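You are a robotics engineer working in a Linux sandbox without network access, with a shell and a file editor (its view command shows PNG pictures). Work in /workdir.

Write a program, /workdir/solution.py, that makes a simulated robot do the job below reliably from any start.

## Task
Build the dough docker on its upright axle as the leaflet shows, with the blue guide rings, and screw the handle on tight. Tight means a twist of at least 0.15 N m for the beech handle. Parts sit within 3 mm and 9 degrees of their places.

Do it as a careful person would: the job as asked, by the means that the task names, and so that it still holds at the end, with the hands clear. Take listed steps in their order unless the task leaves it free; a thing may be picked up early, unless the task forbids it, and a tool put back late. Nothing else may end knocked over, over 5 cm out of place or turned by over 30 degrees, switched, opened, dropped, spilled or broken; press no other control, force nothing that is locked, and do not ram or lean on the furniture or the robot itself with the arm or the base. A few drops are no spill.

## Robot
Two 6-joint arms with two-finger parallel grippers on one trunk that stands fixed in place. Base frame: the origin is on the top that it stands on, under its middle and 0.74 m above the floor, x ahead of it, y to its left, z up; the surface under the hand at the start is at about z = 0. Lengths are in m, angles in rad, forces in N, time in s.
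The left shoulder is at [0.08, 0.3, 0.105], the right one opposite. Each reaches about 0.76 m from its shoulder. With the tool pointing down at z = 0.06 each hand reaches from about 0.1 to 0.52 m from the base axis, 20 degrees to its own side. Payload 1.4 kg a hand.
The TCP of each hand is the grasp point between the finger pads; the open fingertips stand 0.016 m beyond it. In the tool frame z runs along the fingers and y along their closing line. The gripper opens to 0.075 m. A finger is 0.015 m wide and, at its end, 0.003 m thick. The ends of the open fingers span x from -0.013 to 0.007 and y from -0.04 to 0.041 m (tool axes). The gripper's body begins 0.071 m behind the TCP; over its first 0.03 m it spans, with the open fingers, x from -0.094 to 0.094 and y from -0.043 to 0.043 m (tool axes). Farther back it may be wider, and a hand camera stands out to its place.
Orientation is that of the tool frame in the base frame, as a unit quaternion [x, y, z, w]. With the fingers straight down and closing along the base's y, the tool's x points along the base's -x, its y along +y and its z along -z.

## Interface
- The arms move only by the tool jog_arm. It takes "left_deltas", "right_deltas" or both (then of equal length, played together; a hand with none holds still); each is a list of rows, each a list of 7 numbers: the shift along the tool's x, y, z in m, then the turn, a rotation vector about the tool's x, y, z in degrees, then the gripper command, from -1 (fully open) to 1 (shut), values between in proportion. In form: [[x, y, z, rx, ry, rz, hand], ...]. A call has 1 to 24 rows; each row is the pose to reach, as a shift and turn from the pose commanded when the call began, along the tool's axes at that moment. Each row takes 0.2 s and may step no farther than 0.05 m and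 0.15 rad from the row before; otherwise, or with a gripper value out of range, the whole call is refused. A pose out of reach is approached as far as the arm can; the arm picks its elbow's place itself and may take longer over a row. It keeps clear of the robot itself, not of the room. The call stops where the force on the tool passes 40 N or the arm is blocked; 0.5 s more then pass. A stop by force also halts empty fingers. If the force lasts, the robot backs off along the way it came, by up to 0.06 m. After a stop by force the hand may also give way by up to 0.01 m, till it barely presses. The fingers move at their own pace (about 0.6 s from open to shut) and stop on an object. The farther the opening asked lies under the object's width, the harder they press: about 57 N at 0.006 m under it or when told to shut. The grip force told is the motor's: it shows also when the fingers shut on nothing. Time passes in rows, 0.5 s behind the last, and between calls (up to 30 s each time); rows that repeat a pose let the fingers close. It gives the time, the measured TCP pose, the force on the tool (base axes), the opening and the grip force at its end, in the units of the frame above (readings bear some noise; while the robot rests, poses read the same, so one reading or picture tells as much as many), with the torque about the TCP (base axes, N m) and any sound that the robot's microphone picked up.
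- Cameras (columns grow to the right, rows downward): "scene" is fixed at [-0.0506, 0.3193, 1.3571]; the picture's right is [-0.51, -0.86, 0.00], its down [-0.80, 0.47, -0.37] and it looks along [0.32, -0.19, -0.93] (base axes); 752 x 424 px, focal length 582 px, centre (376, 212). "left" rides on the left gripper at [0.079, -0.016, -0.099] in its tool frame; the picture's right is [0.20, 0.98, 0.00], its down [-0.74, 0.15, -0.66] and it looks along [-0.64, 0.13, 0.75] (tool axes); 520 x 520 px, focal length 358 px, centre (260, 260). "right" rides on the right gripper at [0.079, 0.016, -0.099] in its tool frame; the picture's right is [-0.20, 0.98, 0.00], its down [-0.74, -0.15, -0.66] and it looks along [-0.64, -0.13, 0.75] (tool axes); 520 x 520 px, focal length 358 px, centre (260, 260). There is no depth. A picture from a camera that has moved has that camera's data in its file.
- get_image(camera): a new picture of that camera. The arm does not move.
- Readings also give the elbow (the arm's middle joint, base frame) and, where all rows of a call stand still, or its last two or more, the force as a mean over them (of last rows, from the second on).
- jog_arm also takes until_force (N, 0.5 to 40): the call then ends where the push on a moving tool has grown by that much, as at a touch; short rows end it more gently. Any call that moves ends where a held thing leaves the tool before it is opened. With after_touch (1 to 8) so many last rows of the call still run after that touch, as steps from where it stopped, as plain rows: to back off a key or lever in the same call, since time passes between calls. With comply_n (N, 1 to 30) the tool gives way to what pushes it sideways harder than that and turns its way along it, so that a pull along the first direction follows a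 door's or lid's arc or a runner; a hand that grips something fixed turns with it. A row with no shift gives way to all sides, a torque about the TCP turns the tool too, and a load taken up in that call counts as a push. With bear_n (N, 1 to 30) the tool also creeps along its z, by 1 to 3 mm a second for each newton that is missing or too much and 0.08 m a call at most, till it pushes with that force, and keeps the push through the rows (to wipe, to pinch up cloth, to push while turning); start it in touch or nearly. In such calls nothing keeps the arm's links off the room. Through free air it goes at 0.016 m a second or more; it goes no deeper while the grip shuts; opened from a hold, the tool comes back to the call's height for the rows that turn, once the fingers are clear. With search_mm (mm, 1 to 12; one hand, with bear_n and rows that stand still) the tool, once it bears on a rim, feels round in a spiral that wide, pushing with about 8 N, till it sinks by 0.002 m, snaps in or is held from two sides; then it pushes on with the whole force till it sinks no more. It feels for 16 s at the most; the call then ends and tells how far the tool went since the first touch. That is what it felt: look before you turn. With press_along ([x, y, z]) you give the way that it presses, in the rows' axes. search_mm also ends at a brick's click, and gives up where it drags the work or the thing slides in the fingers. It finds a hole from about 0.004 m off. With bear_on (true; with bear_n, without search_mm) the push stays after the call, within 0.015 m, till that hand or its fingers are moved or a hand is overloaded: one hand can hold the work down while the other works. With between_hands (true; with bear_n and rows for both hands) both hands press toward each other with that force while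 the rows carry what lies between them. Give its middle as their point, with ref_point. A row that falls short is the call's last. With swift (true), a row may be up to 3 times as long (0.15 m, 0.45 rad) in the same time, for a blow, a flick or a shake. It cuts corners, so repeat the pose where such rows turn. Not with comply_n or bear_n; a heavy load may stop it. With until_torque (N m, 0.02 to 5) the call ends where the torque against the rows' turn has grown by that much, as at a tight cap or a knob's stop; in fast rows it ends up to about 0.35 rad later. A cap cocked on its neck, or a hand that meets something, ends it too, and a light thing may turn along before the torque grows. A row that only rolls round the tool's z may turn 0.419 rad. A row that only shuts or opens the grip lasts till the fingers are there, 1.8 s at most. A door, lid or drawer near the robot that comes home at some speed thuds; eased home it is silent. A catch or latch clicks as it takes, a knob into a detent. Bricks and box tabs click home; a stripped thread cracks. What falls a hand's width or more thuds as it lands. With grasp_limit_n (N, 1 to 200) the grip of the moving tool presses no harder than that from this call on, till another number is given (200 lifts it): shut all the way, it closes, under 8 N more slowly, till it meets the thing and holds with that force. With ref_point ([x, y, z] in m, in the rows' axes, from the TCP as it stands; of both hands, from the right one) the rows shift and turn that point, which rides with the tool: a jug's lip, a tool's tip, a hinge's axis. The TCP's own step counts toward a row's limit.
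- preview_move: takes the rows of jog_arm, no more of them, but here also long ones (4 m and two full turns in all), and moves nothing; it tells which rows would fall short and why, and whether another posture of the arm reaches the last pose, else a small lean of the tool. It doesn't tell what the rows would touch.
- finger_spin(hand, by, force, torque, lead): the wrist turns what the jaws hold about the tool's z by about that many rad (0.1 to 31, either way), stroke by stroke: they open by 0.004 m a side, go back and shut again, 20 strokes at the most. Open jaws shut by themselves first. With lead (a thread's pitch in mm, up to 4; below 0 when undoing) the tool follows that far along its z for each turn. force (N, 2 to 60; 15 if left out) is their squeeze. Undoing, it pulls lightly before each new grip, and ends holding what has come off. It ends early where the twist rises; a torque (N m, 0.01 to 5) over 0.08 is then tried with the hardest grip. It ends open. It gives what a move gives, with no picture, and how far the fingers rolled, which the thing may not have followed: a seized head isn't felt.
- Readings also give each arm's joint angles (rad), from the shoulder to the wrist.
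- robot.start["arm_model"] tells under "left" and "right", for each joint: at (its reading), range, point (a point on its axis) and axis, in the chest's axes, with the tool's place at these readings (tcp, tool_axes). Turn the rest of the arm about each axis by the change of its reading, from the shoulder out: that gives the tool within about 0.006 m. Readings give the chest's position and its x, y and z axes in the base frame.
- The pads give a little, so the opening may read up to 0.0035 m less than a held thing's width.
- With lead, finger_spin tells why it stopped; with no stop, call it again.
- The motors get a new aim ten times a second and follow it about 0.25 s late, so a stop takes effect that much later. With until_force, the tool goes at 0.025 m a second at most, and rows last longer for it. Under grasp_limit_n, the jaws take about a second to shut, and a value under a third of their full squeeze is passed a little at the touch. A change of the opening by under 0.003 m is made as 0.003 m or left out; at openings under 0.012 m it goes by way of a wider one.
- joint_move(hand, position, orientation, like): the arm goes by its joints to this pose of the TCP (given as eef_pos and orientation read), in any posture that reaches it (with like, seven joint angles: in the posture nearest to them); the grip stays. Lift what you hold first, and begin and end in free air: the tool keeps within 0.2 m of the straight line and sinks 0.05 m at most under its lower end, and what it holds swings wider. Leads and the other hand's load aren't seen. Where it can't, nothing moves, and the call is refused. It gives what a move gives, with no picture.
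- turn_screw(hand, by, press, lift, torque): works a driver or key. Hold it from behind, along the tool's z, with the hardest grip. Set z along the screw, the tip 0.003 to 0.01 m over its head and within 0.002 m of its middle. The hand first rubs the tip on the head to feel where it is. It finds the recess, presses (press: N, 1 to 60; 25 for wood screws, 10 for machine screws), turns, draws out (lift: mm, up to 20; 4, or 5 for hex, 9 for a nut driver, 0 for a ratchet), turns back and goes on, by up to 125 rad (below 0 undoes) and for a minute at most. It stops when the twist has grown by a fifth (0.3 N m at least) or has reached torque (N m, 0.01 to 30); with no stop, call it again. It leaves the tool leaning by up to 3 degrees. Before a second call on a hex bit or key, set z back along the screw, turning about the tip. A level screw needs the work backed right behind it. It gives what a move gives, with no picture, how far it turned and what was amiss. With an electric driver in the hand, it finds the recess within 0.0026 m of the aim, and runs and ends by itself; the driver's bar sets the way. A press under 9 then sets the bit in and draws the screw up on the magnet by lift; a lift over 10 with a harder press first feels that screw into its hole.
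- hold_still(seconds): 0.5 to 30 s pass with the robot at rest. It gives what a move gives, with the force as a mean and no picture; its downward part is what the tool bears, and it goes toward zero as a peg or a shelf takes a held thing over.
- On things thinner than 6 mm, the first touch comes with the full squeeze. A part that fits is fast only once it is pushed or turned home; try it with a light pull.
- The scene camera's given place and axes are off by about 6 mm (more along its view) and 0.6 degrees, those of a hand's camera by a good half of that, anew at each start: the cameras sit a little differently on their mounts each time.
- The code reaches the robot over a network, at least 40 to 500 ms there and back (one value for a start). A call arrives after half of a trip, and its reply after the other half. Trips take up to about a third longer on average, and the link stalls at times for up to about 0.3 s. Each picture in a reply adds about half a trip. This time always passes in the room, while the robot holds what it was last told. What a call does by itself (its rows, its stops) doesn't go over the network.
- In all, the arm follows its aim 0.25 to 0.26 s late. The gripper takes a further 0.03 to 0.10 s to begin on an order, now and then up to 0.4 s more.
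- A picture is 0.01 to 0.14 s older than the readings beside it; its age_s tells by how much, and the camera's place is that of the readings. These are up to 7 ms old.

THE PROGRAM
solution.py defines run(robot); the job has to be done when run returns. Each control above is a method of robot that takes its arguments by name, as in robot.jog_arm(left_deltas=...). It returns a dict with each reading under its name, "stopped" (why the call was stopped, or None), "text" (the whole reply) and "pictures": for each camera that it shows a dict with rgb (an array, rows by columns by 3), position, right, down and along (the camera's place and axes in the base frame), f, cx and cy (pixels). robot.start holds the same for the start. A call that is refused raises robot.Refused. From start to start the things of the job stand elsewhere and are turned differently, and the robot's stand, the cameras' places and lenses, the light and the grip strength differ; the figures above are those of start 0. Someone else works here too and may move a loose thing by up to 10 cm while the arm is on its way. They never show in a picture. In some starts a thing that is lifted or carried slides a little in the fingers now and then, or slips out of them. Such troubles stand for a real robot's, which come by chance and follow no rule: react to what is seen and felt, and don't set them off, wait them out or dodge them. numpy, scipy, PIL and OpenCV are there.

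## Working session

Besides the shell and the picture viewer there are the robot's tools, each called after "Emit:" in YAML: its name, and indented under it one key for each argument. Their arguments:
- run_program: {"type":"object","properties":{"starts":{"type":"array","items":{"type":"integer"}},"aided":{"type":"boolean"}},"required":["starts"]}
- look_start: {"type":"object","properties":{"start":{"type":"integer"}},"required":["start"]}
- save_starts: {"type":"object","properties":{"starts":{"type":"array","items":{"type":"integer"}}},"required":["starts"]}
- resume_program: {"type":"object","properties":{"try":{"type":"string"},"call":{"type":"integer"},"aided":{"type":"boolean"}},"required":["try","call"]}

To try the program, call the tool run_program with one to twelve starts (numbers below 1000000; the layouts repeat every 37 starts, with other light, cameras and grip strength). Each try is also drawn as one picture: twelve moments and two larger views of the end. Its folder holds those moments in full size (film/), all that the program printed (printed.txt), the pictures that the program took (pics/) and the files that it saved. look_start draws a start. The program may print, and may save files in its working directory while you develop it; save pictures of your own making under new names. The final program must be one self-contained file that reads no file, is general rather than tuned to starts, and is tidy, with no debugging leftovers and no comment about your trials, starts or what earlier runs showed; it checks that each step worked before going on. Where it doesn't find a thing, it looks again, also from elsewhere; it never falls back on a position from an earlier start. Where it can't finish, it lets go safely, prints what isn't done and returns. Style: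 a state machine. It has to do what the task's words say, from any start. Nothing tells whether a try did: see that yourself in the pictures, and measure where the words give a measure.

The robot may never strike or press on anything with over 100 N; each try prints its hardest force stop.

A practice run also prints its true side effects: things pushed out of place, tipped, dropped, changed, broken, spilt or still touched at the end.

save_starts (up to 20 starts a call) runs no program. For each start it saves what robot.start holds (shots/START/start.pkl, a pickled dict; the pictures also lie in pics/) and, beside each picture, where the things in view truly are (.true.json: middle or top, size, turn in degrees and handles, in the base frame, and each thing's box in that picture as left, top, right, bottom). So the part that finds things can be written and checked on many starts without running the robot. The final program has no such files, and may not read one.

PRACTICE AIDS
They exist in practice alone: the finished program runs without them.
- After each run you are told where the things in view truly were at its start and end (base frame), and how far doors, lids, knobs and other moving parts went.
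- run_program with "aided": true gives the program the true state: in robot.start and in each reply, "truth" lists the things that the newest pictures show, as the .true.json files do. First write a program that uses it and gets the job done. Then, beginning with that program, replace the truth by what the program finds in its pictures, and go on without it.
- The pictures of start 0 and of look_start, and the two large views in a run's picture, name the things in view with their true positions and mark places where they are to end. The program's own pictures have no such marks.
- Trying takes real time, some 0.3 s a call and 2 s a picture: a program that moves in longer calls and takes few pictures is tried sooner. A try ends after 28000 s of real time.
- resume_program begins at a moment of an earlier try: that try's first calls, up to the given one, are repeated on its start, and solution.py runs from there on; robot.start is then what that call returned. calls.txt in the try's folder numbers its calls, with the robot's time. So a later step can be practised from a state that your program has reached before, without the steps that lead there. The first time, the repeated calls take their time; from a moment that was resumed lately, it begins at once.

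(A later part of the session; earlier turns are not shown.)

View /workdir/dev/a.png

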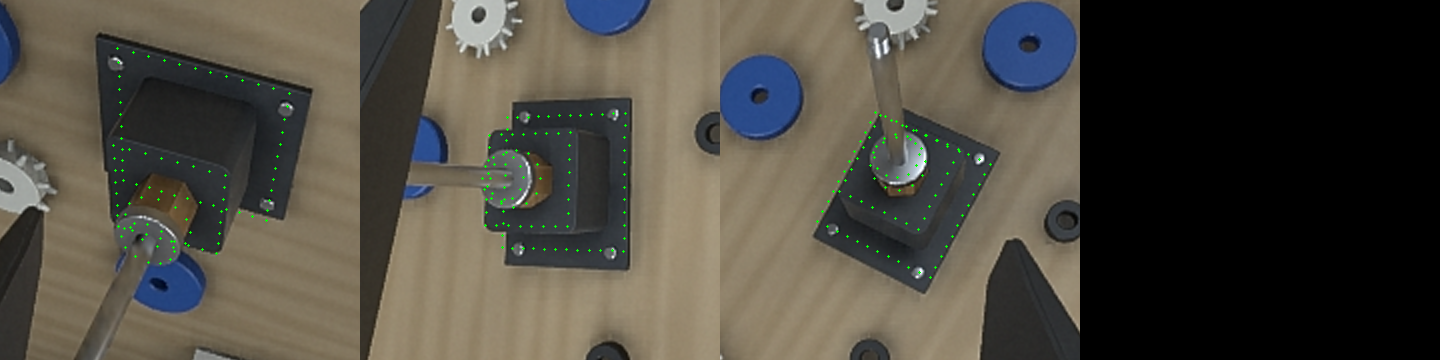

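```bash
cd /workdir/dev && ls && wc -l src/*.py && cat build.py && cat src/1_base.py
```

```text
a.png
build.py
cams_006_start0.pkl
cams_006_start37.pkl
cams_006_start74.pkl
debug_tail.py
e1.py
e2.py
e3.py
e4.py
exp_base.py
fk2.py
grid.py
kin.py
lay.py
layouts.pkl
m1.png
m2.png
mock.py
mont.py
moved.py
obs_006_start0.pkl
obs_006_start37.pkl
obs_006_start74.pkl
replay.py
resume.py
selfcol.pkl
show.py
snap.py
sol.py
src
state.pkl
survey.py
survey2.py
t1.py
t10.py
t11.py
t12.py
t13.py
t14.py
t15.py
t16.py
t17.py
t18.py
t19.py
t2.py
t20.py
t21.py
t22.py
t23.py
t24.py
t25.py
t26.py
t27.py
t28.py
t29.py
t3.py
t30.py
t31.py
t32.py
t4.py
t5.py
t6.py
t7.py
t7b.py
t8.py
t9.py
util.py
vis0.py
x1.py
x2.py
x3.py
x4.py
x5.py
xp.py
   98 src/1_base.py
  307 src/2_vision.py
  272 src/3_arm.py
  317 src/4_world.py
  140 src/5_plan.py
  401 src/6_job.py
 1535 total
import glob,sys,re
mode=sys.argv[1] if len(sys.argv)>1 else 'debug'
src=''.join(open(f).read() for f in sorted(glob.glob('/workdir/dev/src/*.py')))
if mode=='final':
    src=''.join(l for l in src.splitlines(True) if not l.rstrip().endswith('#DBG'))
    open('/workdir/solution.py','w').write(src)
else:
    extra=open('/workdir/dev/debug_tail.py').read()
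    open('/workdir/dev/sol.py','w').write(src+extra)
    if mode!='lib': open('/workdir/solution.py','w').write(src+extra+''.join(open(f).read() for f in sys.argv[2:]))
"""Builds the dough docker on its upright axle and screws its handle on.

The hand cameras find the parts and, from the same pictures, calibrate the arms. The wrists
cannot point straight down as high as the axle's tip, so each part is gripped with a leaning
hand, and the handle is turned in strokes that swing the whole hand round the axle.
Poses are pairs (position, rotation matrix) in the base frame; lengths are in metres.
"""
from collections import namedtuple
from enum import Enum, auto

import cv2
import numpy as np
from scipy.ndimage import distance_transform_edt, map_coordinates
from scipy.optimize import least_squares
from scipy.sparse.csgraph import dijkstra
from scipy.spatial.transform import Rotation

UP = np.array([0.0, 0.0, 1.0])
DEG = np.pi / 180

# span is the width to grip, radius that of the outline which is measured in pictures, and
# feature the mix of red, green and blue in which the part stands out from its surroundings.
Disc = namedtuple("Disc", "span radius height colour feature")
DISCS = {
    "blue ring": Disc(0.056, 0.0278, 0.011, "blue", (-1, 0, 1)),
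    "red ring": Disc(0.060, 0.0298, 0.011, "red", (1, -1.3, 0)),
    "wheel": Disc(0.054, 0.02065, 0.014, "white", (-0.3, 0, 1.3)),
    "spacer": Disc(0.024, 0.01195, 0.011, "dark", (-1, -0.3, 0)),
    "collar": Disc(0.021, 0.0105, 0.010, "brass", (0.7, 0.5, -1.9)),
}
STACK = ["blue ring", "wheel", "spacer", "wheel", "spacer", "wheel", "spacer", "wheel", "blue ring", "collar"]
BORE = 0.0056
SEAT_Z, SHOULDER_Z, TIP_Z = 0.077, 0.198, 0.211
SHAFT_RADIUS, TIP_RADIUS = 0.005, 0.004
HANDLE_LENGTH, HANDLE_RADIUS, FERRULE_LENGTH = 0.072, 0.015, 0.012

HANDLE_FLATS, THREAD_PITCH = 0.026, 0.00125
OPENING = 0.075


class Trouble(Exception):
    """A step cannot be done."""


class Stopped(Trouble):
    """An arm has not got to where it was sent."""


def rot(vector):
    return Rotation.from_rotvec(vector).as_matrix()


def rotvec(matrix):
    return Rotation.from_matrix(matrix).as_rotvec()


def norm(vector):
    return np.linalg.norm(vector, axis=-1)


def unit(vector):
    return vector / np.maximum(norm(vector), 1e-12)[..., None]


def wrap(angle):
    return (angle + np.pi) % (2 * np.pi) - np.pi


def heading(yaw):
    return np.stack([np.cos(yaw), np.sin(yaw), np.zeros_like(yaw)], -1)


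def azimuth(vector):
    return np.arctan2(vector[..., 1], vector[..., 0])


def circle(radius, z=0.0, count=12):
    return radius * heading(np.linspace(0, 2 * np.pi, count, endpoint=False)) + z * UP


def grid(*axes):
    return np.stack(np.meshgrid(*axes, indexing="ij"), -1).reshape(-1, len(axes))


def apply(matrix, vector):
    return np.einsum("...ij,...j->...i", matrix, vector)


def leaning(yaw, lean):
    """The tool pointing down, leant towards the heading yaw, with its closing line level."""
    yaw, lean = np.broadcast_arrays(yaw, lean)
    return Rotation.from_euler("ZY", np.stack([yaw, -lean], -1)).as_matrix() @ np.diag([-1.0, 1.0, -1.0])


def turn_onto(start, end):
    """The least rotation that takes one unit vector to another."""
    axis = np.cross(start, end)
    return rot(unit(axis) * np.arctan2(norm(axis), start @ end))
```

```bash
cd /workdir/dev && cat src/2_vision.py
```

```text
# ---------------------------------------------------------------- pictures

def ramp(value, zero, one):
    return np.clip((value - zero) / (one - zero), 0, 1)


class View:
    """One picture, with the calibrated place of its camera and a mask of what the robot hides."""

    def __init__(self, picture, camera):
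        self.camera = camera
        self.rgb = picture["rgb"]
        self.f, self.centre = picture["f"], np.array([picture["cx"], picture["cy"]])
        axes = np.array([picture["right"], picture["down"], picture["along"]]).T
        self.reading = camera.reading(np.array(picture["position"]), rot(rotvec(axes)))
        self.size = np.array(self.rgb.shape[1::-1])
        self.hidden = np.zeros(self.rgb.shape[:2], np.uint8)
        self.sightings = []
        self.update()

    def update(self):
        position, axes = self.camera.place(self.reading[None], self.camera.errors)
        self.position, self.axes = position[0], axes[0]

    def project(self, points):
        local = (points - self.position) @ self.axes
        return local[..., :2] / np.maximum(local[..., 2:], 1e-3) * self.f + self.centre

    def ray(self, pixel):
        flat = (pixel - self.centre) / self.f
        return unit(np.concatenate([flat, np.ones_like(flat[..., :1])], -1)) @ self.axes.T

    def at_height(self, pixel, z):
        ray = self.ray(pixel)
        return self.position + ray * (z - self.position[2]) / np.minimum(ray[..., 2:], -1e-3)

    def pixels(self, points):
        """Rows and columns of the points, and whether each lies in the free part of the picture."""
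        pixel = self.project(points)
        index = np.clip(pixel, 0, self.size - 1).astype(int)
        where = index[..., 1], index[..., 0]
        return where, (pixel > 2).all(-1) & (pixel < self.size - 2).all(-1) & (self.hidden[where] == 0)

    def hide_spheres(self, centres, radii):
        depth = (centres - self.position) @ self.axes[:, 2]
        for pixel, z, radius in zip(self.project(centres), depth, radii):
            if z > 1.5 * radius:
                cv2.circle(self.hidden, np.round(pixel).astype(int).tolist(), int(self.f * radius / z), 1, -1)

    def classify(self):
        """Rates each pixel for each colour, measured against the wood of the table top."""
        logs = np.log(cv2.GaussianBlur(self.rgb.astype(np.float32), (0, 0), 0.6) + 4)
        red, green, blue = logs.transpose(2, 0, 1)
        tones = np.stack([logs.mean(2), red - blue, green - (red + blue) / 2], -1)
        where, free = self.pixels(grid(np.arange(0.1, 0.55, 0.01), np.arange(-0.4, 0.7, 0.01), [0.0]))
        wood = tones[where][free]
        wood = wood[(wood[:, 1] > 0.22) & (wood[:, 1] < 0.7)]
        if len(wood) > 150 or (self.camera.wood is None and len(wood)):
            self.camera.wood = np.median(wood, 0)
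        if self.camera.wood is None:
            self.camera.wood = np.median(tones, (0, 1))
        light, warm, lime = (tones - self.camera.wood).transpose(2, 0, 1)
        grey = ramp(warm, -0.08, -0.18) * ramp(warm, -0.75, -0.6)
        colours = {
            "table": ramp(abs(warm), 0.16, 0.09) * ramp(abs(lime), 0.09, 0.05) * ramp(light, -0.8, -0.55),
            "blue": ramp(warm, -0.55, -0.85),
            "red": ramp(lime, -0.18, -0.36),
            "white": grey * ramp(light, -0.02, 0.16),
            "grey": grey,
            "dark": ramp(light, -0.3, -0.6) * ramp(warm, 0.1, -0.05) * ramp(warm, -0.8, -0.6),
            "brass": ramp(warm + 2 * lime, 0.3, 0.6) * ramp(lime, -0.02, 0.04),
            "beech": ramp(warm, 0.05, 0.13) * ramp(warm, 0.6, 0.45) * ramp(abs(lime), 0.14, 0.08),
        }
        self.colours = {name: (255 * value).astype(np.uint8) for name, value in colours.items()}

    def tones(self):
        """Lightness and warmth, in which steel and beech stand out from the table."""
        return np.log(self.rgb.astype(np.float32) + 4) @ np.float32([[15, 15, 15], [90, 0, -90]]).T

    def steepness(self, points):
        return np.clip(-unit(points - self.position)[..., 2], 0, 1)

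    def share(self, colour, points):
        """The mean rating for a colour over the visible points, and the share that is visible."""
        where, free = self.pixels(points)
        return (self.colours[colour][where] * free).sum(-1) / 255 / np.maximum(free.sum(-1), 1), free.mean(-1)


def profiles(image, pixels, normals, offsets):
    places = (pixels[:, None] + normals[:, None] * offsets[:, None] - 0.5).astype(np.float32)
    return cv2.remap(image, places[..., 0], places[..., 1], cv2.INTER_CUBIC, borderMode=cv2.BORDER_REPLICATE)


def find_edges(image, pixels, normals, reach):
    """Offset and strength of the best edge on each normal: a fall, or in colour pictures any change."""
    offsets = np.arange(-reach - 1, reach + 1.01, 0.5)
    values = profiles(image, pixels, normals, offsets)
    fall, offsets = values[:, :-2] - values[:, 2:], offsets[1:-1]
    if fall.ndim == 3:
        fall = norm(fall)
    best = np.clip(np.argmax(fall * np.exp(-0.5 * (offsets / reach) ** 2), 1), 1, len(offsets) - 2)
    before, peak, after = (fall[np.arange(len(best)), best + step] for step in (-1, 0, 1))
    shift = np.clip(0.5 * (before - after) / np.minimum(before - 2 * peak + after, -1e-6), -1, 1)
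    return offsets[best] + 0.5 * shift, peak


def outward(view, points, tangents, away):
    """Picture normals of a curve in space, signed like the directions 'away'."""
    pixels = view.project(points)
    along = unit(view.project(points + 1e-4 * tangents) - pixels)
    normals = np.stack([along[:, 1], -along[:, 0]], 1)
    return normals * np.sign((normals * (view.project(points + 1e-4 * away) - pixels)).sum(1))[:, None]


def silhouette(view, points, count=72):
    """Evenly spaced points on the outline of a convex body, with their outward picture normals."""
    pixels = view.project(points)
    hull = cv2.convexHull(pixels.astype(np.float32), returnPoints=False)[:, 0]
    hull = np.append(hull, hull[0])
    run = np.append(0, np.cumsum(norm(np.diff(pixels[hull], axis=0))))
    steps = np.linspace(0, run[-1], count, endpoint=False)
    points = np.stack([np.interp(steps, run, points[hull, i]) for i in range(3)], 1)
    return points, outward(view, points, unit(np.roll(points, -1, 0) - np.roll(points, 1, 0)), points - points.mean(0))


def disc_outline(view, kind, centre, axis):
    """The edges by which a disc is measured: a wheel's upper face and bore, otherwise the silhouette."""
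    disc, frame = DISCS[kind], turn_onto(UP, axis)
    if kind == "wheel":
        away = np.vstack([circle(1, count=60), -circle(1, count=24)]) @ frame.T
        radii = np.repeat([disc.radius, -BORE], [60, 24])[:, None]
        points = centre + away * radii + axis * disc.height / 2
        return points, outward(view, points, np.cross(axis, away), away)
    rims = [circle(disc.radius - inset, side * (disc.height / 2 - 0.001 + inset), 60)
            for side in (1, -1) for inset in (0, 0.001)]
    return silhouette(view, centre + np.vstack(rims) @ frame.T)


Fit = namedtuple("Fit", "centre axis quality")


def fit_outline(view, image, outline, centre, axis, moves, reaches=(4, 2.5, 1.5, 1.5)):
    """Moves a body till its outline lies on the picture's edges.

    Each row of moves is one standard deviation of a shift and a turn that the body may make.
    The quality is the share of the visible outline that ends on a clear edge.
    """
    amounts, start, start_axis = np.zeros(len(moves)), centre, axis
    for reach in reaches:
        points, normals = outline(centre, axis)
        free = view.pixels(points)[1]
        if free.mean() < 0.3:
            return Fit(centre, axis, 0.0)
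        points, normals = points[free], normals[free]
        pixels = view.project(points)
        offsets, strength = find_edges(image, pixels, normals, reach)
        moved = points + 1e-3 * (moves[:, None, :3] + np.cross(moves[:, None, 3:], points - centre))
        slopes = 1e3 * ((view.project(moved) - pixels) * normals).sum(-1).T
        weights = trust = np.clip(strength / max(np.median(strength), 3.0), 0, 1.2) ** 2
        for _ in range(5):
            weighted = slopes.T * weights
            step = np.linalg.solve(weighted @ slopes + np.eye(len(moves)), weighted @ offsets - amounts)
            misses = offsets - slopes @ step
            weights = trust / (1 + (misses / (0.3 * reach)) ** 2)
        amounts += step
        centre, axis = start + amounts @ moves[:, :3], rot(amounts @ moves[:, 3:]) @ start_axis
    return Fit(centre, axis, float(np.mean((abs(misses) < 0.8) & (strength > 5))))


# Where a point of known height is seen, how far off it looks and by what share that may be wrong.
Sighting = namedtuple("Sighting", "view kind z pixel distance vagueness")


def sight_discs(view):
    """Finds the discs that lie flat on the table."""
    found = []
    for kind, disc in DISCS.items():
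        mask = ((view.colours[disc.colour] > 110) & (view.hidden == 0)).astype(np.uint8)
        mask = cv2.morphologyEx(mask, cv2.MORPH_CLOSE, np.ones((3, 3), np.uint8))
        for blob in cv2.findContours(mask, cv2.RETR_EXTERNAL, cv2.CHAIN_APPROX_SIMPLE)[0]:
            if len(blob) < 5:
                continue
            moments = cv2.moments(cv2.convexHull(blob))
            if moments["m00"] < 8:
                continue
            pixel = np.array([moments["m10"], moments["m01"]]) / moments["m00"] + 0.5
            sighting = sight_disc(view, kind, pixel, moments["m00"])
            if sighting and all(norm(sighting.pixel - other.pixel) > 3 for other in found):
                found.append(sighting)
    return found


def sight_disc(view, kind, pixel, area):
    """Checks a blob for the size, outline and surroundings of a disc on the table."""
    disc = DISCS[kind]
    if view.ray(pixel)[2] > -0.25:
        return None
    centre = view.at_height(pixel, disc.height * (0.8 if kind == "wheel" else 0.5))
    centre[2] = disc.height / 2
    points = disc_outline(view, kind, centre, UP)[0]
    outline = view.project(points).astype(np.float32)
    if not 0.3 < area / cv2.contourArea(cv2.convexHull(outline)) < 2.6 or view.pixels(points)[1].mean() < 0.85:
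        return None
    distance, width = norm(centre - view.position), np.ptp(outline, axis=0).max()
    moves = np.hstack([np.diag([0.01, 0.01, 0.05 * distance]) @ turn_onto(UP, view.ray(pixel)).T, np.zeros((3, 3))])
    fit = fit_part(view, kind, centre, UP, moves, reaches=(2 + round(width / 10), 2 + round(width / 40), 1.5, 1.5))
    pixel, ranged = view.project(fit.centre), norm(fit.centre - view.position)
    around = view.share("table", centre * [1, 1, 0] + circle(disc.span / 2 + 0.012, count=24))[0]
    inside = view.share(disc.colour, fit.centre + circle(0.75 * disc.radius, 0.4 * disc.height))[0]
    bored = kind != "wheel" or view.share("white", fit.centre + circle(0.3 * BORE, disc.height / 2))[0] < 0.5
    if fit.quality > 0.6 and abs(np.log(ranged / distance)) < 0.16 and around > 0.45 and inside > 0.35 and bored:
        return Sighting(view, kind, disc.height / 2, pixel, ranged, 0.005 + 0.3 * ranged / view.f / disc.radius)
    return None


def handle_outline(view, centre, axis):
    """The edges by which the handle is measured from its side: the ferrule's band and the wood's flanks."""
    end = centre - axis * HANDLE_LENGTH / 2
    side = unit(np.cross(axis, end - view.position))
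    near = np.cross(axis, side)
    graze = np.arccos(HANDLE_RADIUS / ((view.position - end) @ near))
    arc = np.linspace(-0.8, 0.8, 20)[:, None] * graze
    rim = np.cos(arc) * near + np.sin(arc) * side
    flanks = np.repeat([np.cos(graze) * near + np.sin(graze) * side * sense for sense in (1, -1)], 22, 0)
    rises = np.tile(np.append(np.linspace(0.0015, 0.011, 14), np.linspace(0.015, 0.036, 8)), 2)[:, None]
    points = end + np.vstack([rim * HANDLE_RADIUS + axis * 0.0007, rim * HANDLE_RADIUS + axis * FERRULE_LENGTH,
                              flanks * np.where(rises < FERRULE_LENGTH, HANDLE_RADIUS, 0.0142) + axis * rises])
    tangents = np.vstack([np.cross(axis, rim)] * 2 + [np.tile(axis, (len(flanks), 1))])
    return points, outward(view, points, tangents, np.vstack([np.tile(axis, (2 * len(rim), 1)), flanks]))


def fit_part(view, kind, centre, axis, moves, **options):
    if kind == "handle":
        return fit_outline(view, view.tones(), lambda *pose: handle_outline(view, *pose), centre, axis, moves, **options)
    image = view.rgb @ np.float32(DISCS[kind].feature)
    return fit_outline(view, image, lambda *pose: disc_outline(view, kind, *pose), centre, axis, moves, **options)


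def axle_outline(view, tip, axis, length):
    """Both sides of the axle's upper end and the crown of its tip."""
    side = unit(np.cross(axis, tip - view.position))
    depths = np.append(np.linspace(0.002, 0.011, 8), np.linspace(0.016, max(length, 0.017), 24))
    away = np.repeat([side, -side], len(depths), 0)
    depths = np.tile(depths, 2)[:, None]
    points = tip - axis * depths + away * np.where(depths < TIP_Z - SHOULDER_Z, TIP_RADIUS, SHAFT_RADIUS)
    rims = np.vstack([circle(TIP_RADIUS - 0.001, 0, 24), circle(TIP_RADIUS, -0.001, 24), circle(TIP_RADIUS, -0.008, 24)])
    crown, normals = silhouette(view, tip + rims, 40)
    top = np.argsort(normals @ (view.project(tip - 0.001 * axis) - view.project(tip)))[:10]
    return np.vstack([points, crown[top]]), np.vstack([outward(view, points, axis, away), normals[top]])


def sight_tip(view, tip, length, reach):
    """Finds the axle's tip within a reach of where it is expected; length is how much of the axle is bare."""
    points, normals = axle_outline(view, tip, UP, length)
    if view.pixels(points)[1].mean() < 0.9:
        return None
    distance = norm(tip - view.position)
    image = view.tones()
    across = unit(np.cross(UP, tip - view.position))
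    along = unit(np.cross(tip - view.position, across))
    best = tip
    for direction, span, groups in ((across, reach, [slice(0, 32), slice(32, 64)]),
                                    (along, 0.6 * reach, [slice(0, 8), slice(32, 40), slice(64, 69), slice(69, 74)])):
        shifts = np.arange(-span, span, 0.4 * distance / view.f)[:, None] * direction
        pixels = view.project(points + (best - tip) + shifts[:, None]).reshape(-1, 2)
        values = profiles(image, pixels, np.tile(normals, (len(shifts), 1)), np.array([-1.0, 1.0]))
        change = np.tanh(norm(values[:, 0] - values[:, 1]) / 10).reshape(len(shifts), -1)
        best = best + shifts[np.prod([change[:, group].mean(1) for group in groups], 0).argmax()]
    moves = np.array([[*0.001 * across, 0, 0, 0], [*0.001 * along, 0, 0, 0], [0, 0, 0, *0.02 * np.cross(UP, across)]])
    fit = fit_outline(view, image, lambda *pose: axle_outline(view, *pose, length), best, UP, moves, reaches=(2, 1.5, 1.5))
    view.dbg_fit = fit  #DBG
    return Sighting(view, "tip", TIP_Z, view.project(fit.centre), distance, 1.0) if fit.quality > 0.75 else None


def match(views, template, places):
    """Rates places (x, y, yaw) on the table, from 0 to 1, by how well the views show a template's coloured points."""
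    turns, rating = rot(places[:, 2:] * UP), np.ones(len(places))
    for colour, points in template:
        points = points @ turns.transpose(0, 2, 1) + places[:, None] * [1, 1, 0]
        shares, seen = np.transpose([view.share(colour, points) for view in views], (1, 0, 2))
        seen = seen * [view.steepness(points[:, 0]) ** 3 for view in views]
        rating *= 0.03 + (shares * seen).sum(0) / (seen.sum(0) + 0.05)
    return rating ** (1 / len(template))


def best_match(views, template, places, step):
    """The best of the places, refined on ever finer grids round it, and its rating."""
    best = places[np.argmax(match(views, template, places))]
    for scale in (0.5, 0.2, 0.08):
        places = best + grid(*[np.arange(-2, 3)] * 3) * step * scale
        ratings = match(views, template, places)
        best = places[ratings > ratings.max() - 0.003].mean(0)
    return best, ratings.max()


STAND = [("dark", np.vstack([circle(0.022, 0.05, 8), circle(0.026, 0.02, 8)])),
         ("dark", circle(0.036, 0.005, 8)),
         ("beech", circle(0.006, 0.058, 4)),
         ("grey", circle(0.009, SEAT_Z - 0.002, 6)),
         ("table", circle(0.08, 0.0, 12))]
HANDLE = [("beech", grid([-0.015, -0.005, 0.005], [-0.008, 0, 0.008], [0.018])),
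          ("beech", grid([0.015, 0.024, 0.032], [-0.008, 0, 0.008], [0.018])),
          ("grey", np.array([[-0.032, y, z] for y, z in [(0, 0.029), (-0.01, 0.025), (0.01, 0.025)]])),
          ("table", grid([-0.03, -0.01, 0.01, 0.03], [-0.022, 0.022], [0.015])),
          ("table", grid([-0.05, 0.05], [-0.007, 0.007], [0.015]))]
```

```bash
cd /workdir/dev && cat src/3_arm.py
```

```text
# ---------------------------------------------------------------- cameras and arms

class SceneCamera:
    """The fixed camera; its errors are a small shift and turn."""

    spread = np.array([0.006] * 3 + [0.6 * DEG] * 3)

    def __init__(self):
        self.errors, self.wood = np.zeros(6), None

    def reading(self, position, axes):
        return np.append(position, rotvec(axes))

    def place(self, readings, errors):
        return readings[:, :3] + errors[:3], rot(errors[3:]) @ rot(readings[:, 3:])


class Linkage:
    """An arm's kinematics in angles of its own: azimuth, three pitches, wrist swing and roll."""

    def __init__(self, model, chest):
        joints = [0, 1, 3, 4, 5, 6]
        points, axes = np.array(model["point"])[joints] + chest, unit(np.array(model["axis"])[joints])
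        tcp, tool = np.array(model["tcp"]) + chest, rot(rotvec(np.array(model["tool_axes"]).T))
        wrist = points[5] + axes[5] * ((points[4] - points[5]) @ axes[5])
        self.base = points[0] * [1, 1, 0]
        self.shoulder = np.array([norm(points[1, :2] - self.base[:2]), points[1, 2]])
        self.lengths = norm(np.diff([points[1], points[2], points[3], wrist], axis=0))
        self.wrist = tool.T @ (wrist - tcp)
        angles = self.angles(tcp, tool)
        side = np.cross(UP, heading(angles[0]))
        senses = np.sign((axes * [UP, side, side, side, heading(angles[0]), -tool[:, 2]]).sum(1))
        ranges = np.array(model["range"])[joints] - np.array(model["at"])[joints, None]
        self.low, self.high = np.sort(angles[:, None] + senses[:, None] * ranges).T

    def angles(self, position, rotation):
        """The angles for a pose, or NaN where it is too far."""
        wrist = position + rotation @ self.wrist - self.base
        turn = azimuth(wrist)
        local = np.swapaxes(rot(turn[..., None] * UP), -1, -2) @ rotation * [-1, 1, -1]
        pitch = np.pi + np.arctan2(local[..., 0, 2], local[..., 2, 2])
        swing, roll = -np.arcsin(np.clip(local[..., 1, 2], -1, 1)), np.arctan2(local[..., 1, 0], local[..., 1, 1])
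        upper, fore, hand = self.lengths
        out = norm(wrist[..., :2]) - self.shoulder[0] - hand * np.sin(pitch)
        up = wrist[..., 2] - self.shoulder[1] - hand * np.cos(pitch)
        cosine = (out ** 2 + up ** 2 - upper ** 2 - fore ** 2) / (2 * upper * fore)
        elbow = np.arccos(np.where(abs(cosine) < 1, cosine, np.nan))
        lift = np.arctan2(out, up) - np.arctan2(fore * np.sin(elbow), upper + fore * np.cos(elbow))
        return np.stack([turn, lift, elbow, pitch - lift - elbow, swing, roll], -1)

    def chain(self, angles):
        """The tool's pose, and the shoulder, elbow, forearm's end and wrist."""
        out, pitches = heading(angles[..., 0])[..., None, :], np.cumsum(angles[..., 1:4], -1)[..., None]
        links = self.lengths[:, None] * (out * np.sin(pitches) + UP * np.cos(pitches))
        shoulder = self.base + out * self.shoulder[0] + UP * self.shoulder[1]
        points = np.cumsum(np.concatenate([shoulder, links], -2), -2)
        euler = np.stack([pitches[..., 2, 0] - np.pi, angles[..., 4], angles[..., 5]], -1)
        rotation = rot(angles[..., :1] * UP) @ Rotation.from_euler("YXZ", euler).as_matrix() * [-1, 1, -1]
        return points[..., 3, :] - rotation @ self.wrist, rotation, points

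    def margin(self, angles):
        """How far the angles are from the nearest joint limit, a stretched elbow or a wrist right over the foot."""
        room = np.minimum(angles - self.low, self.high - angles).min(-1)
        out = self.shoulder[0] + np.sin(np.cumsum(angles[..., 1:4], -1)) @ self.lengths
        return np.nan_to_num(np.minimum.reduce([room, angles[..., 2] - 0.3, (out - 0.04) / 0.2]), nan=-1.0)


# Spheres (x, y, z, radius) in the tool frame; a finger's y counts from its inner face.
FINGER_SPHERES = np.array([[0.004, 0.001, 0.0135, 0.003], [-0.004, 0.001, 0.013, 0.0035], [-0.003, 0.0, 0.0, 0.008],
                           [-0.01, 0.0, -0.018, 0.014], [-0.013, 0.006, -0.043, 0.02], [-0.05, 0.012, -0.048, 0.017],
                           [-0.08, 0.02, -0.054, 0.014]])
HAND_SPHERES = np.array([[x, y, -0.082, 0.022] for x in (-0.012, -0.045, -0.078) for y in (-0.03, 0.0, 0.03)]
                        + [[-0.044, 0, -0.12, 0.034], [-0.044, 0, -0.16, 0.034], [0.01, 0, -0.12, 0.01],
                           [0.035, 0, -0.118, 0.01], [0.06, 0, -0.116, 0.012]])
FINGER_HULL = np.array([[-0.046, 0, -0.055], [-0.021, 0, -0.004], [-0.007, 0, 0.016], [0.007, 0, 0.016],
                        [0.007, 0.003, 0.016], [0.007, 0.025, -0.05], [0.007, 0.025, -0.066], [0.007, 0, -0.066]])
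# The open fingertips as the left hand's camera sees them from its nominal mount.
FINGERTIP_OUTLINES = [np.array([[114.4, 235.8], [121.6, 228.9], [155.0, 190.4], [161.8, 191.5], [161.1, 217.8], [153.9, 259.4]]),
                      np.array([[342.2, 289.9], [346.8, 249.2], [356.4, 227.2], [363.4, 226.8], [392.8, 273.2]])]
MOUNT = np.array([0.07893, -0.01638, -0.0996])
MOUNT_AXES = np.array([[0.204, 0.979, 0.0], [-0.7385, 0.1538, -0.6565], [-0.6427, 0.1339, 0.7543]]).T


class Arm:
    """One arm with its camera. All poses that go in or out are true ones, not the motors' readings."""

    # Errors: joint offsets, sag, play of the first joint, the foot's shift and tilt, the camera's mount.
    spread = np.array([1.0 * DEG] * 3 + [2.5 * DEG] * 3 + [2 * DEG] * 4 + [0.15 * DEG] + [0.008] * 3
                      + [0.5 * DEG] * 2 + [0.003] * 3 + [0.35 * DEG] * 3)

    def __init__(self, robot, side):
        self.robot, self.side = robot, side
        self.links = Linkage(robot.start["arm_model"][side], np.array(robot.start["chest position"]))
        self.base = self.links.base
        self.mirror = np.array([1.0, 1.0 if side == "left" else -1.0, 1.0])
        self.mount = MOUNT * self.mirror
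        self.mount_axes = rot(rotvec(self.mirror[:, None] * MOUNT_AXES * self.mirror[[1, 0, 2]]))
        self.errors, self.wood, self.fingertips = np.zeros(len(self.spread)), None, None
        self.offsets, self.play, self.read_angles = [], 0.0, None
        self.opening, self.load = OPENING, np.zeros((0, 4))
        self.take(robot.start)
        self.aim, self.trim = self.read, np.zeros(6)

    # -- what the arm and its camera really do

    def take(self, reply):
        self.read = np.array(reply[self.side + "_eef_pos"]), Rotation.from_quat(reply[self.side + "_orientation"]).as_matrix()
        self.force, self.moment = np.array(reply[self.side + "_force"]), np.array(reply[self.side + "_moment"])
        self.width = reply[self.side + "_grip_width"]
        angles = self.links.angles(*self.read)
        if self.read_angles is not None:
            self.play = float(np.clip(self.play + (angles[0] - self.read_angles[0]) / (0.3 * DEG), -1, 1))
        self.read_angles = angles

    def reading(self, position, axes):
        """The joint angles behind a picture's camera place, which reads a little off the TCP's."""
        rotation = axes @ self.mount_axes.T
        position = position - rotation @ self.mount
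        self.offsets.append(position - self.read[0])
        return np.append(self.links.angles(position, rotation), self.play)

    def bent(self, readings, errors):
        """The true tool poses for rows of read angles and play."""
        angles = readings[..., :6].copy()
        position, rotation, points = self.links.chain(angles)
        levers = (position + rotation @ [-0.04, 0, -0.1])[..., None, :] - points
        out = heading(angles[..., 0])[..., None, :]
        sag = np.concatenate([(levers * out).sum(-1)[..., :3], (levers * np.cross(UP, out)).sum(-1)[..., 3:]], -1)
        angles += errors[:6]
        angles[..., 1:5] += errors[6:10] * sag
        angles[..., 0] += errors[10] * readings[..., 6]
        position, rotation, _ = self.links.chain(angles)
        tilt = rot([*errors[14:16], 0])
        return (position - self.base) @ tilt.T + self.base + errors[11:14], tilt @ rotation

    def camera_in_tool(self, errors):
        return self.mount + errors[16:19], rot(errors[19:22]) @ self.mount_axes

    def place(self, readings, errors):
        position, rotation = self.bent(readings, errors)
        mount, axes = self.camera_in_tool(errors)
        return position + rotation @ mount, rotation @ axes

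    def true(self, position, rotation, play=0.0):
        angles = self.links.angles(position + np.mean(self.offsets or [np.zeros(3)], 0), rotation)
        return self.bent(np.concatenate([angles, np.full_like(angles[..., :1], play)], -1), self.errors)

    @property
    def pose(self):
        return self.true(*self.read, self.play)

    def as_read(self, position, rotation):
        """What the motors read at true poses; NaN where these are out of reach."""
        read = position, rotation
        for _ in range(2):
            reachable = np.isfinite(self.links.angles(*read)).all(-1)[..., None]
            usable = np.where(reachable, read[0], self.read[0]), np.where(reachable[..., None], read[1], self.read[1])
            true = self.true(*usable)
            read = usable[0] + position - true[0], rotation @ np.swapaxes(true[1], -1, -2) @ usable[1]
        return read

    def angles(self, position, rotation):
        return self.links.angles(*self.as_read(position, rotation))

    def spheres(self, angles, opening=None, load=None):
        """Centres and radii of spheres round the load, the fingers, the hand and the arm, in this order."""
        opening, load = self.width if opening is None else opening, self.load if load is None else load
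        fingers = ((FINGER_SPHERES + [0, opening / 2, 0, 0])[:, None] * [[1, 1, 1, 1], [1, -1, 1, 1]]).reshape(-1, 4)
        local = np.vstack([load, fingers, HAND_SPHERES, [*(1.1 * self.mount), 0.023]])
        position, rotation = self.bent(np.concatenate([angles, np.zeros_like(angles[..., :1])], -1), self.errors)
        hand = position[..., None, :] + local[:, :3] @ np.swapaxes(rotation, -1, -2)
        points = self.links.chain(angles)[2] + self.errors[11:14]
        shoulder, elbow, end, wrist = np.moveaxis(points, -2, 0)
        motor = wrist + 0.065 * np.cross(wrist - end, np.cross(UP, heading(angles[..., 0]))) / self.links.lengths[2]
        arm = [motor, wrist, end] + [end + (elbow - end) * t for t in (0.25, 0.5, 0.75, 1.0)]
        arm += [elbow + (shoulder - elbow) * t for t in (0.2, 0.4, 0.6, 0.8, 1.0)]
        radii = np.append(local[:, 3], [0.04, 0.04, 0.045, 0.035, 0.035, 0.04, 0.06, 0.05, 0.045, 0.045, 0.047, 0.048])
        return np.concatenate([hand, np.stack(arm, -2)], -2), radii

    def hide_fingers(self, view):
        position, rotation = self.bent(view.reading, self.errors)
        for side in (1, -1):
            hull = view.project(position + (FINGER_HULL + [0, self.width / 2, 0]) * [1, side, 1] @ rotation.T)
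            cv2.fillConvexPoly(view.hidden, cv2.convexHull(np.round(hull).astype(np.int32)), 1)
        view.hidden[405:] = 1
        view.hidden = cv2.dilate(view.hidden, np.ones((5, 5) if self.fingertips is not None else (41, 41), np.uint8))

    def find_fingertips(self, views):
        """Measures where the open fingertips stand in the pictures, which fixes the camera's mount."""
        image = np.percentile([view.rgb[..., 0] for view in views], 75, axis=0).astype(np.float32)
        image = image if self.side == "left" else image[:, ::-1].copy()
        found = []
        for outline, side in zip(FINGERTIP_OUTLINES, (-1, 1)):
            counts = (norm(np.diff(outline, axis=0)) / 2).astype(int)
            pixels = np.vstack([a + (b - a) * (np.arange(n)[:, None] + 0.5) / n for a, b, n in zip(outline, outline[1:], counts)])
            normals = np.repeat(unit(np.diff(outline, axis=0))[:, ::-1] * [1, -1], counts, 0)
            shifts = grid(np.arange(-26.0, 27), np.arange(-26.0, 27))
            inner, outer = ((pixels + shifts[:, None] + step * normals).astype(int) for step in (-2, 2))
            contrast = np.log((image[outer[..., 1], outer[..., 0]] + 5) / (image[inner[..., 1], inner[..., 0]] + 5))
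            shift = shifts[np.tanh(3 * contrast).sum(1).argmax()]
            for reach in (3, 2, 2):
                offsets, strength = find_edges(-image, pixels + shift, normals, reach)
                weighted = normals.T * np.clip(strength, 0.01, 20) / (1 + offsets ** 2)
                shift = shift + np.linalg.solve(weighted @ normals, weighted @ offsets)
            point = np.array([0.003, side * OPENING / 2, 0.012]) * self.mirror
            local = (point - self.mount) @ self.mount_axes
            found.append((point, local[:2] / local[2] + shift * self.mirror[[1, 0]] / views[0].f))
        self.fingertips = [np.array(column) for column in zip(*found)]

    # -- moving

    def send(self, poses, **options):
        """Plays poses, given as the motors read them, one a row."""
        grip = float(np.clip(1 - 2 * self.opening / OPENING, -1, 1))
        for first in range(0, len(poses), 24):
            batch, (position, rotation) = poses[first:first + 24], self.aim
            rows = [[*(rotation.T @ (p - position)).tolist(), *(rotvec(rotation.T @ r) / DEG).tolist(), grip] for p, r in batch]
            reply = self.robot.jog_arm(**{self.side + "_deltas": rows}, **options)
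            self.take(reply)
            self.aim = batch[-1]
            if reply["stopped"]:
                self.aim, self.trim = self.read, np.zeros(6)
                raise Stopped(f"the {self.side} arm was {reply['stopped']}")
            if norm(self.aim[0] - self.read[0]) > 0.04:
                raise Stopped(f"the {self.side} arm fell short")

    def follow(self, poses, step=0.03, turn=0.11):
        """Moves through read poses, by at most step and turn a row."""
        poses = [self.aim, *poses]
        costs = [max(norm(b[0] - a[0]) / step, norm(rotvec(b[1] @ a[1].T)) / turn, 1e-6) for a, b in zip(poses, poses[1:])]
        run, rows = np.append(0, np.cumsum(costs)), []
        for at in np.linspace(0, run[-1], int(np.ceil(run[-1])) + 1)[1:]:
            index = min(np.searchsorted(run, at), len(costs)) - 1
            (p, r), (next_p, next_r), part = poses[index], poses[index + 1], (at - run[index]) / costs[index]
            rows.append((p + (next_p - p) * part, rot(rotvec(next_r @ r.T) * part) @ r))
        self.send(rows)

    def move(self, *poses, **options):
        """Moves in straight lines through true poses, keeping the trim against the joints' friction."""
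        angles = np.array([self.angles(*pose) for pose in poses]) + self.trim
        if self.links.margin(angles).min() < -0.03:
            raise Trouble(f"the {self.side} arm cannot reach")
        self.follow(list(zip(*self.links.chain(angles)[:2])), **options)

    def miss(self, pose, point=np.zeros(3)):
        """How far a point that rides with the tool still is from where a pose would put it."""
        position, rotation = self.pose
        return pose[0] - position + (pose[1] - rotation) @ point

    def correct(self, pose, point=np.zeros(3)):
        """Trims the next moves by most of the present miss, mainly with the big joints."""
        positions, rotations, _ = self.links.chain(self.read_angles + np.vstack([np.zeros(6), np.eye(6) * 1e-4]))
        points = positions + rotations @ point
        slopes = np.hstack([points[1:] - points[0], 0.04 * rotvec(rotations[1:] @ rotations[0].T)]) / 1e-4
        miss = np.append(self.miss(pose, point), 0.04 * rotvec(pose[1] @ self.pose[1].T))
        step = np.linalg.solve(slopes @ slopes.T + np.diag([0.02, 0.02, 0.02, 0.06, 0.06, 0.06]) ** 2, slopes @ miss)
        self.trim = np.clip(self.trim + 0.85 * step, -3 * DEG, 3 * DEG)

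    def sink(self, pose, heights, point=np.zeros(3)):
        """Comes down over a pose in steps, so that friction stays the same while the misses are trimmed away."""
        for height in heights:
            stage = pose[0] + height * UP, pose[1]
            self.move(stage, step=0.012)
            miss = self.miss(stage, point)  #DBG
            self.correct(stage, point)
        dbg("   sink", height, (miss * 1e3).round(1))  #DBG

    def grip(self, opening, force=200):
        self.opening = opening
        self.send([self.aim] * 3, grasp_limit_n=force)
```

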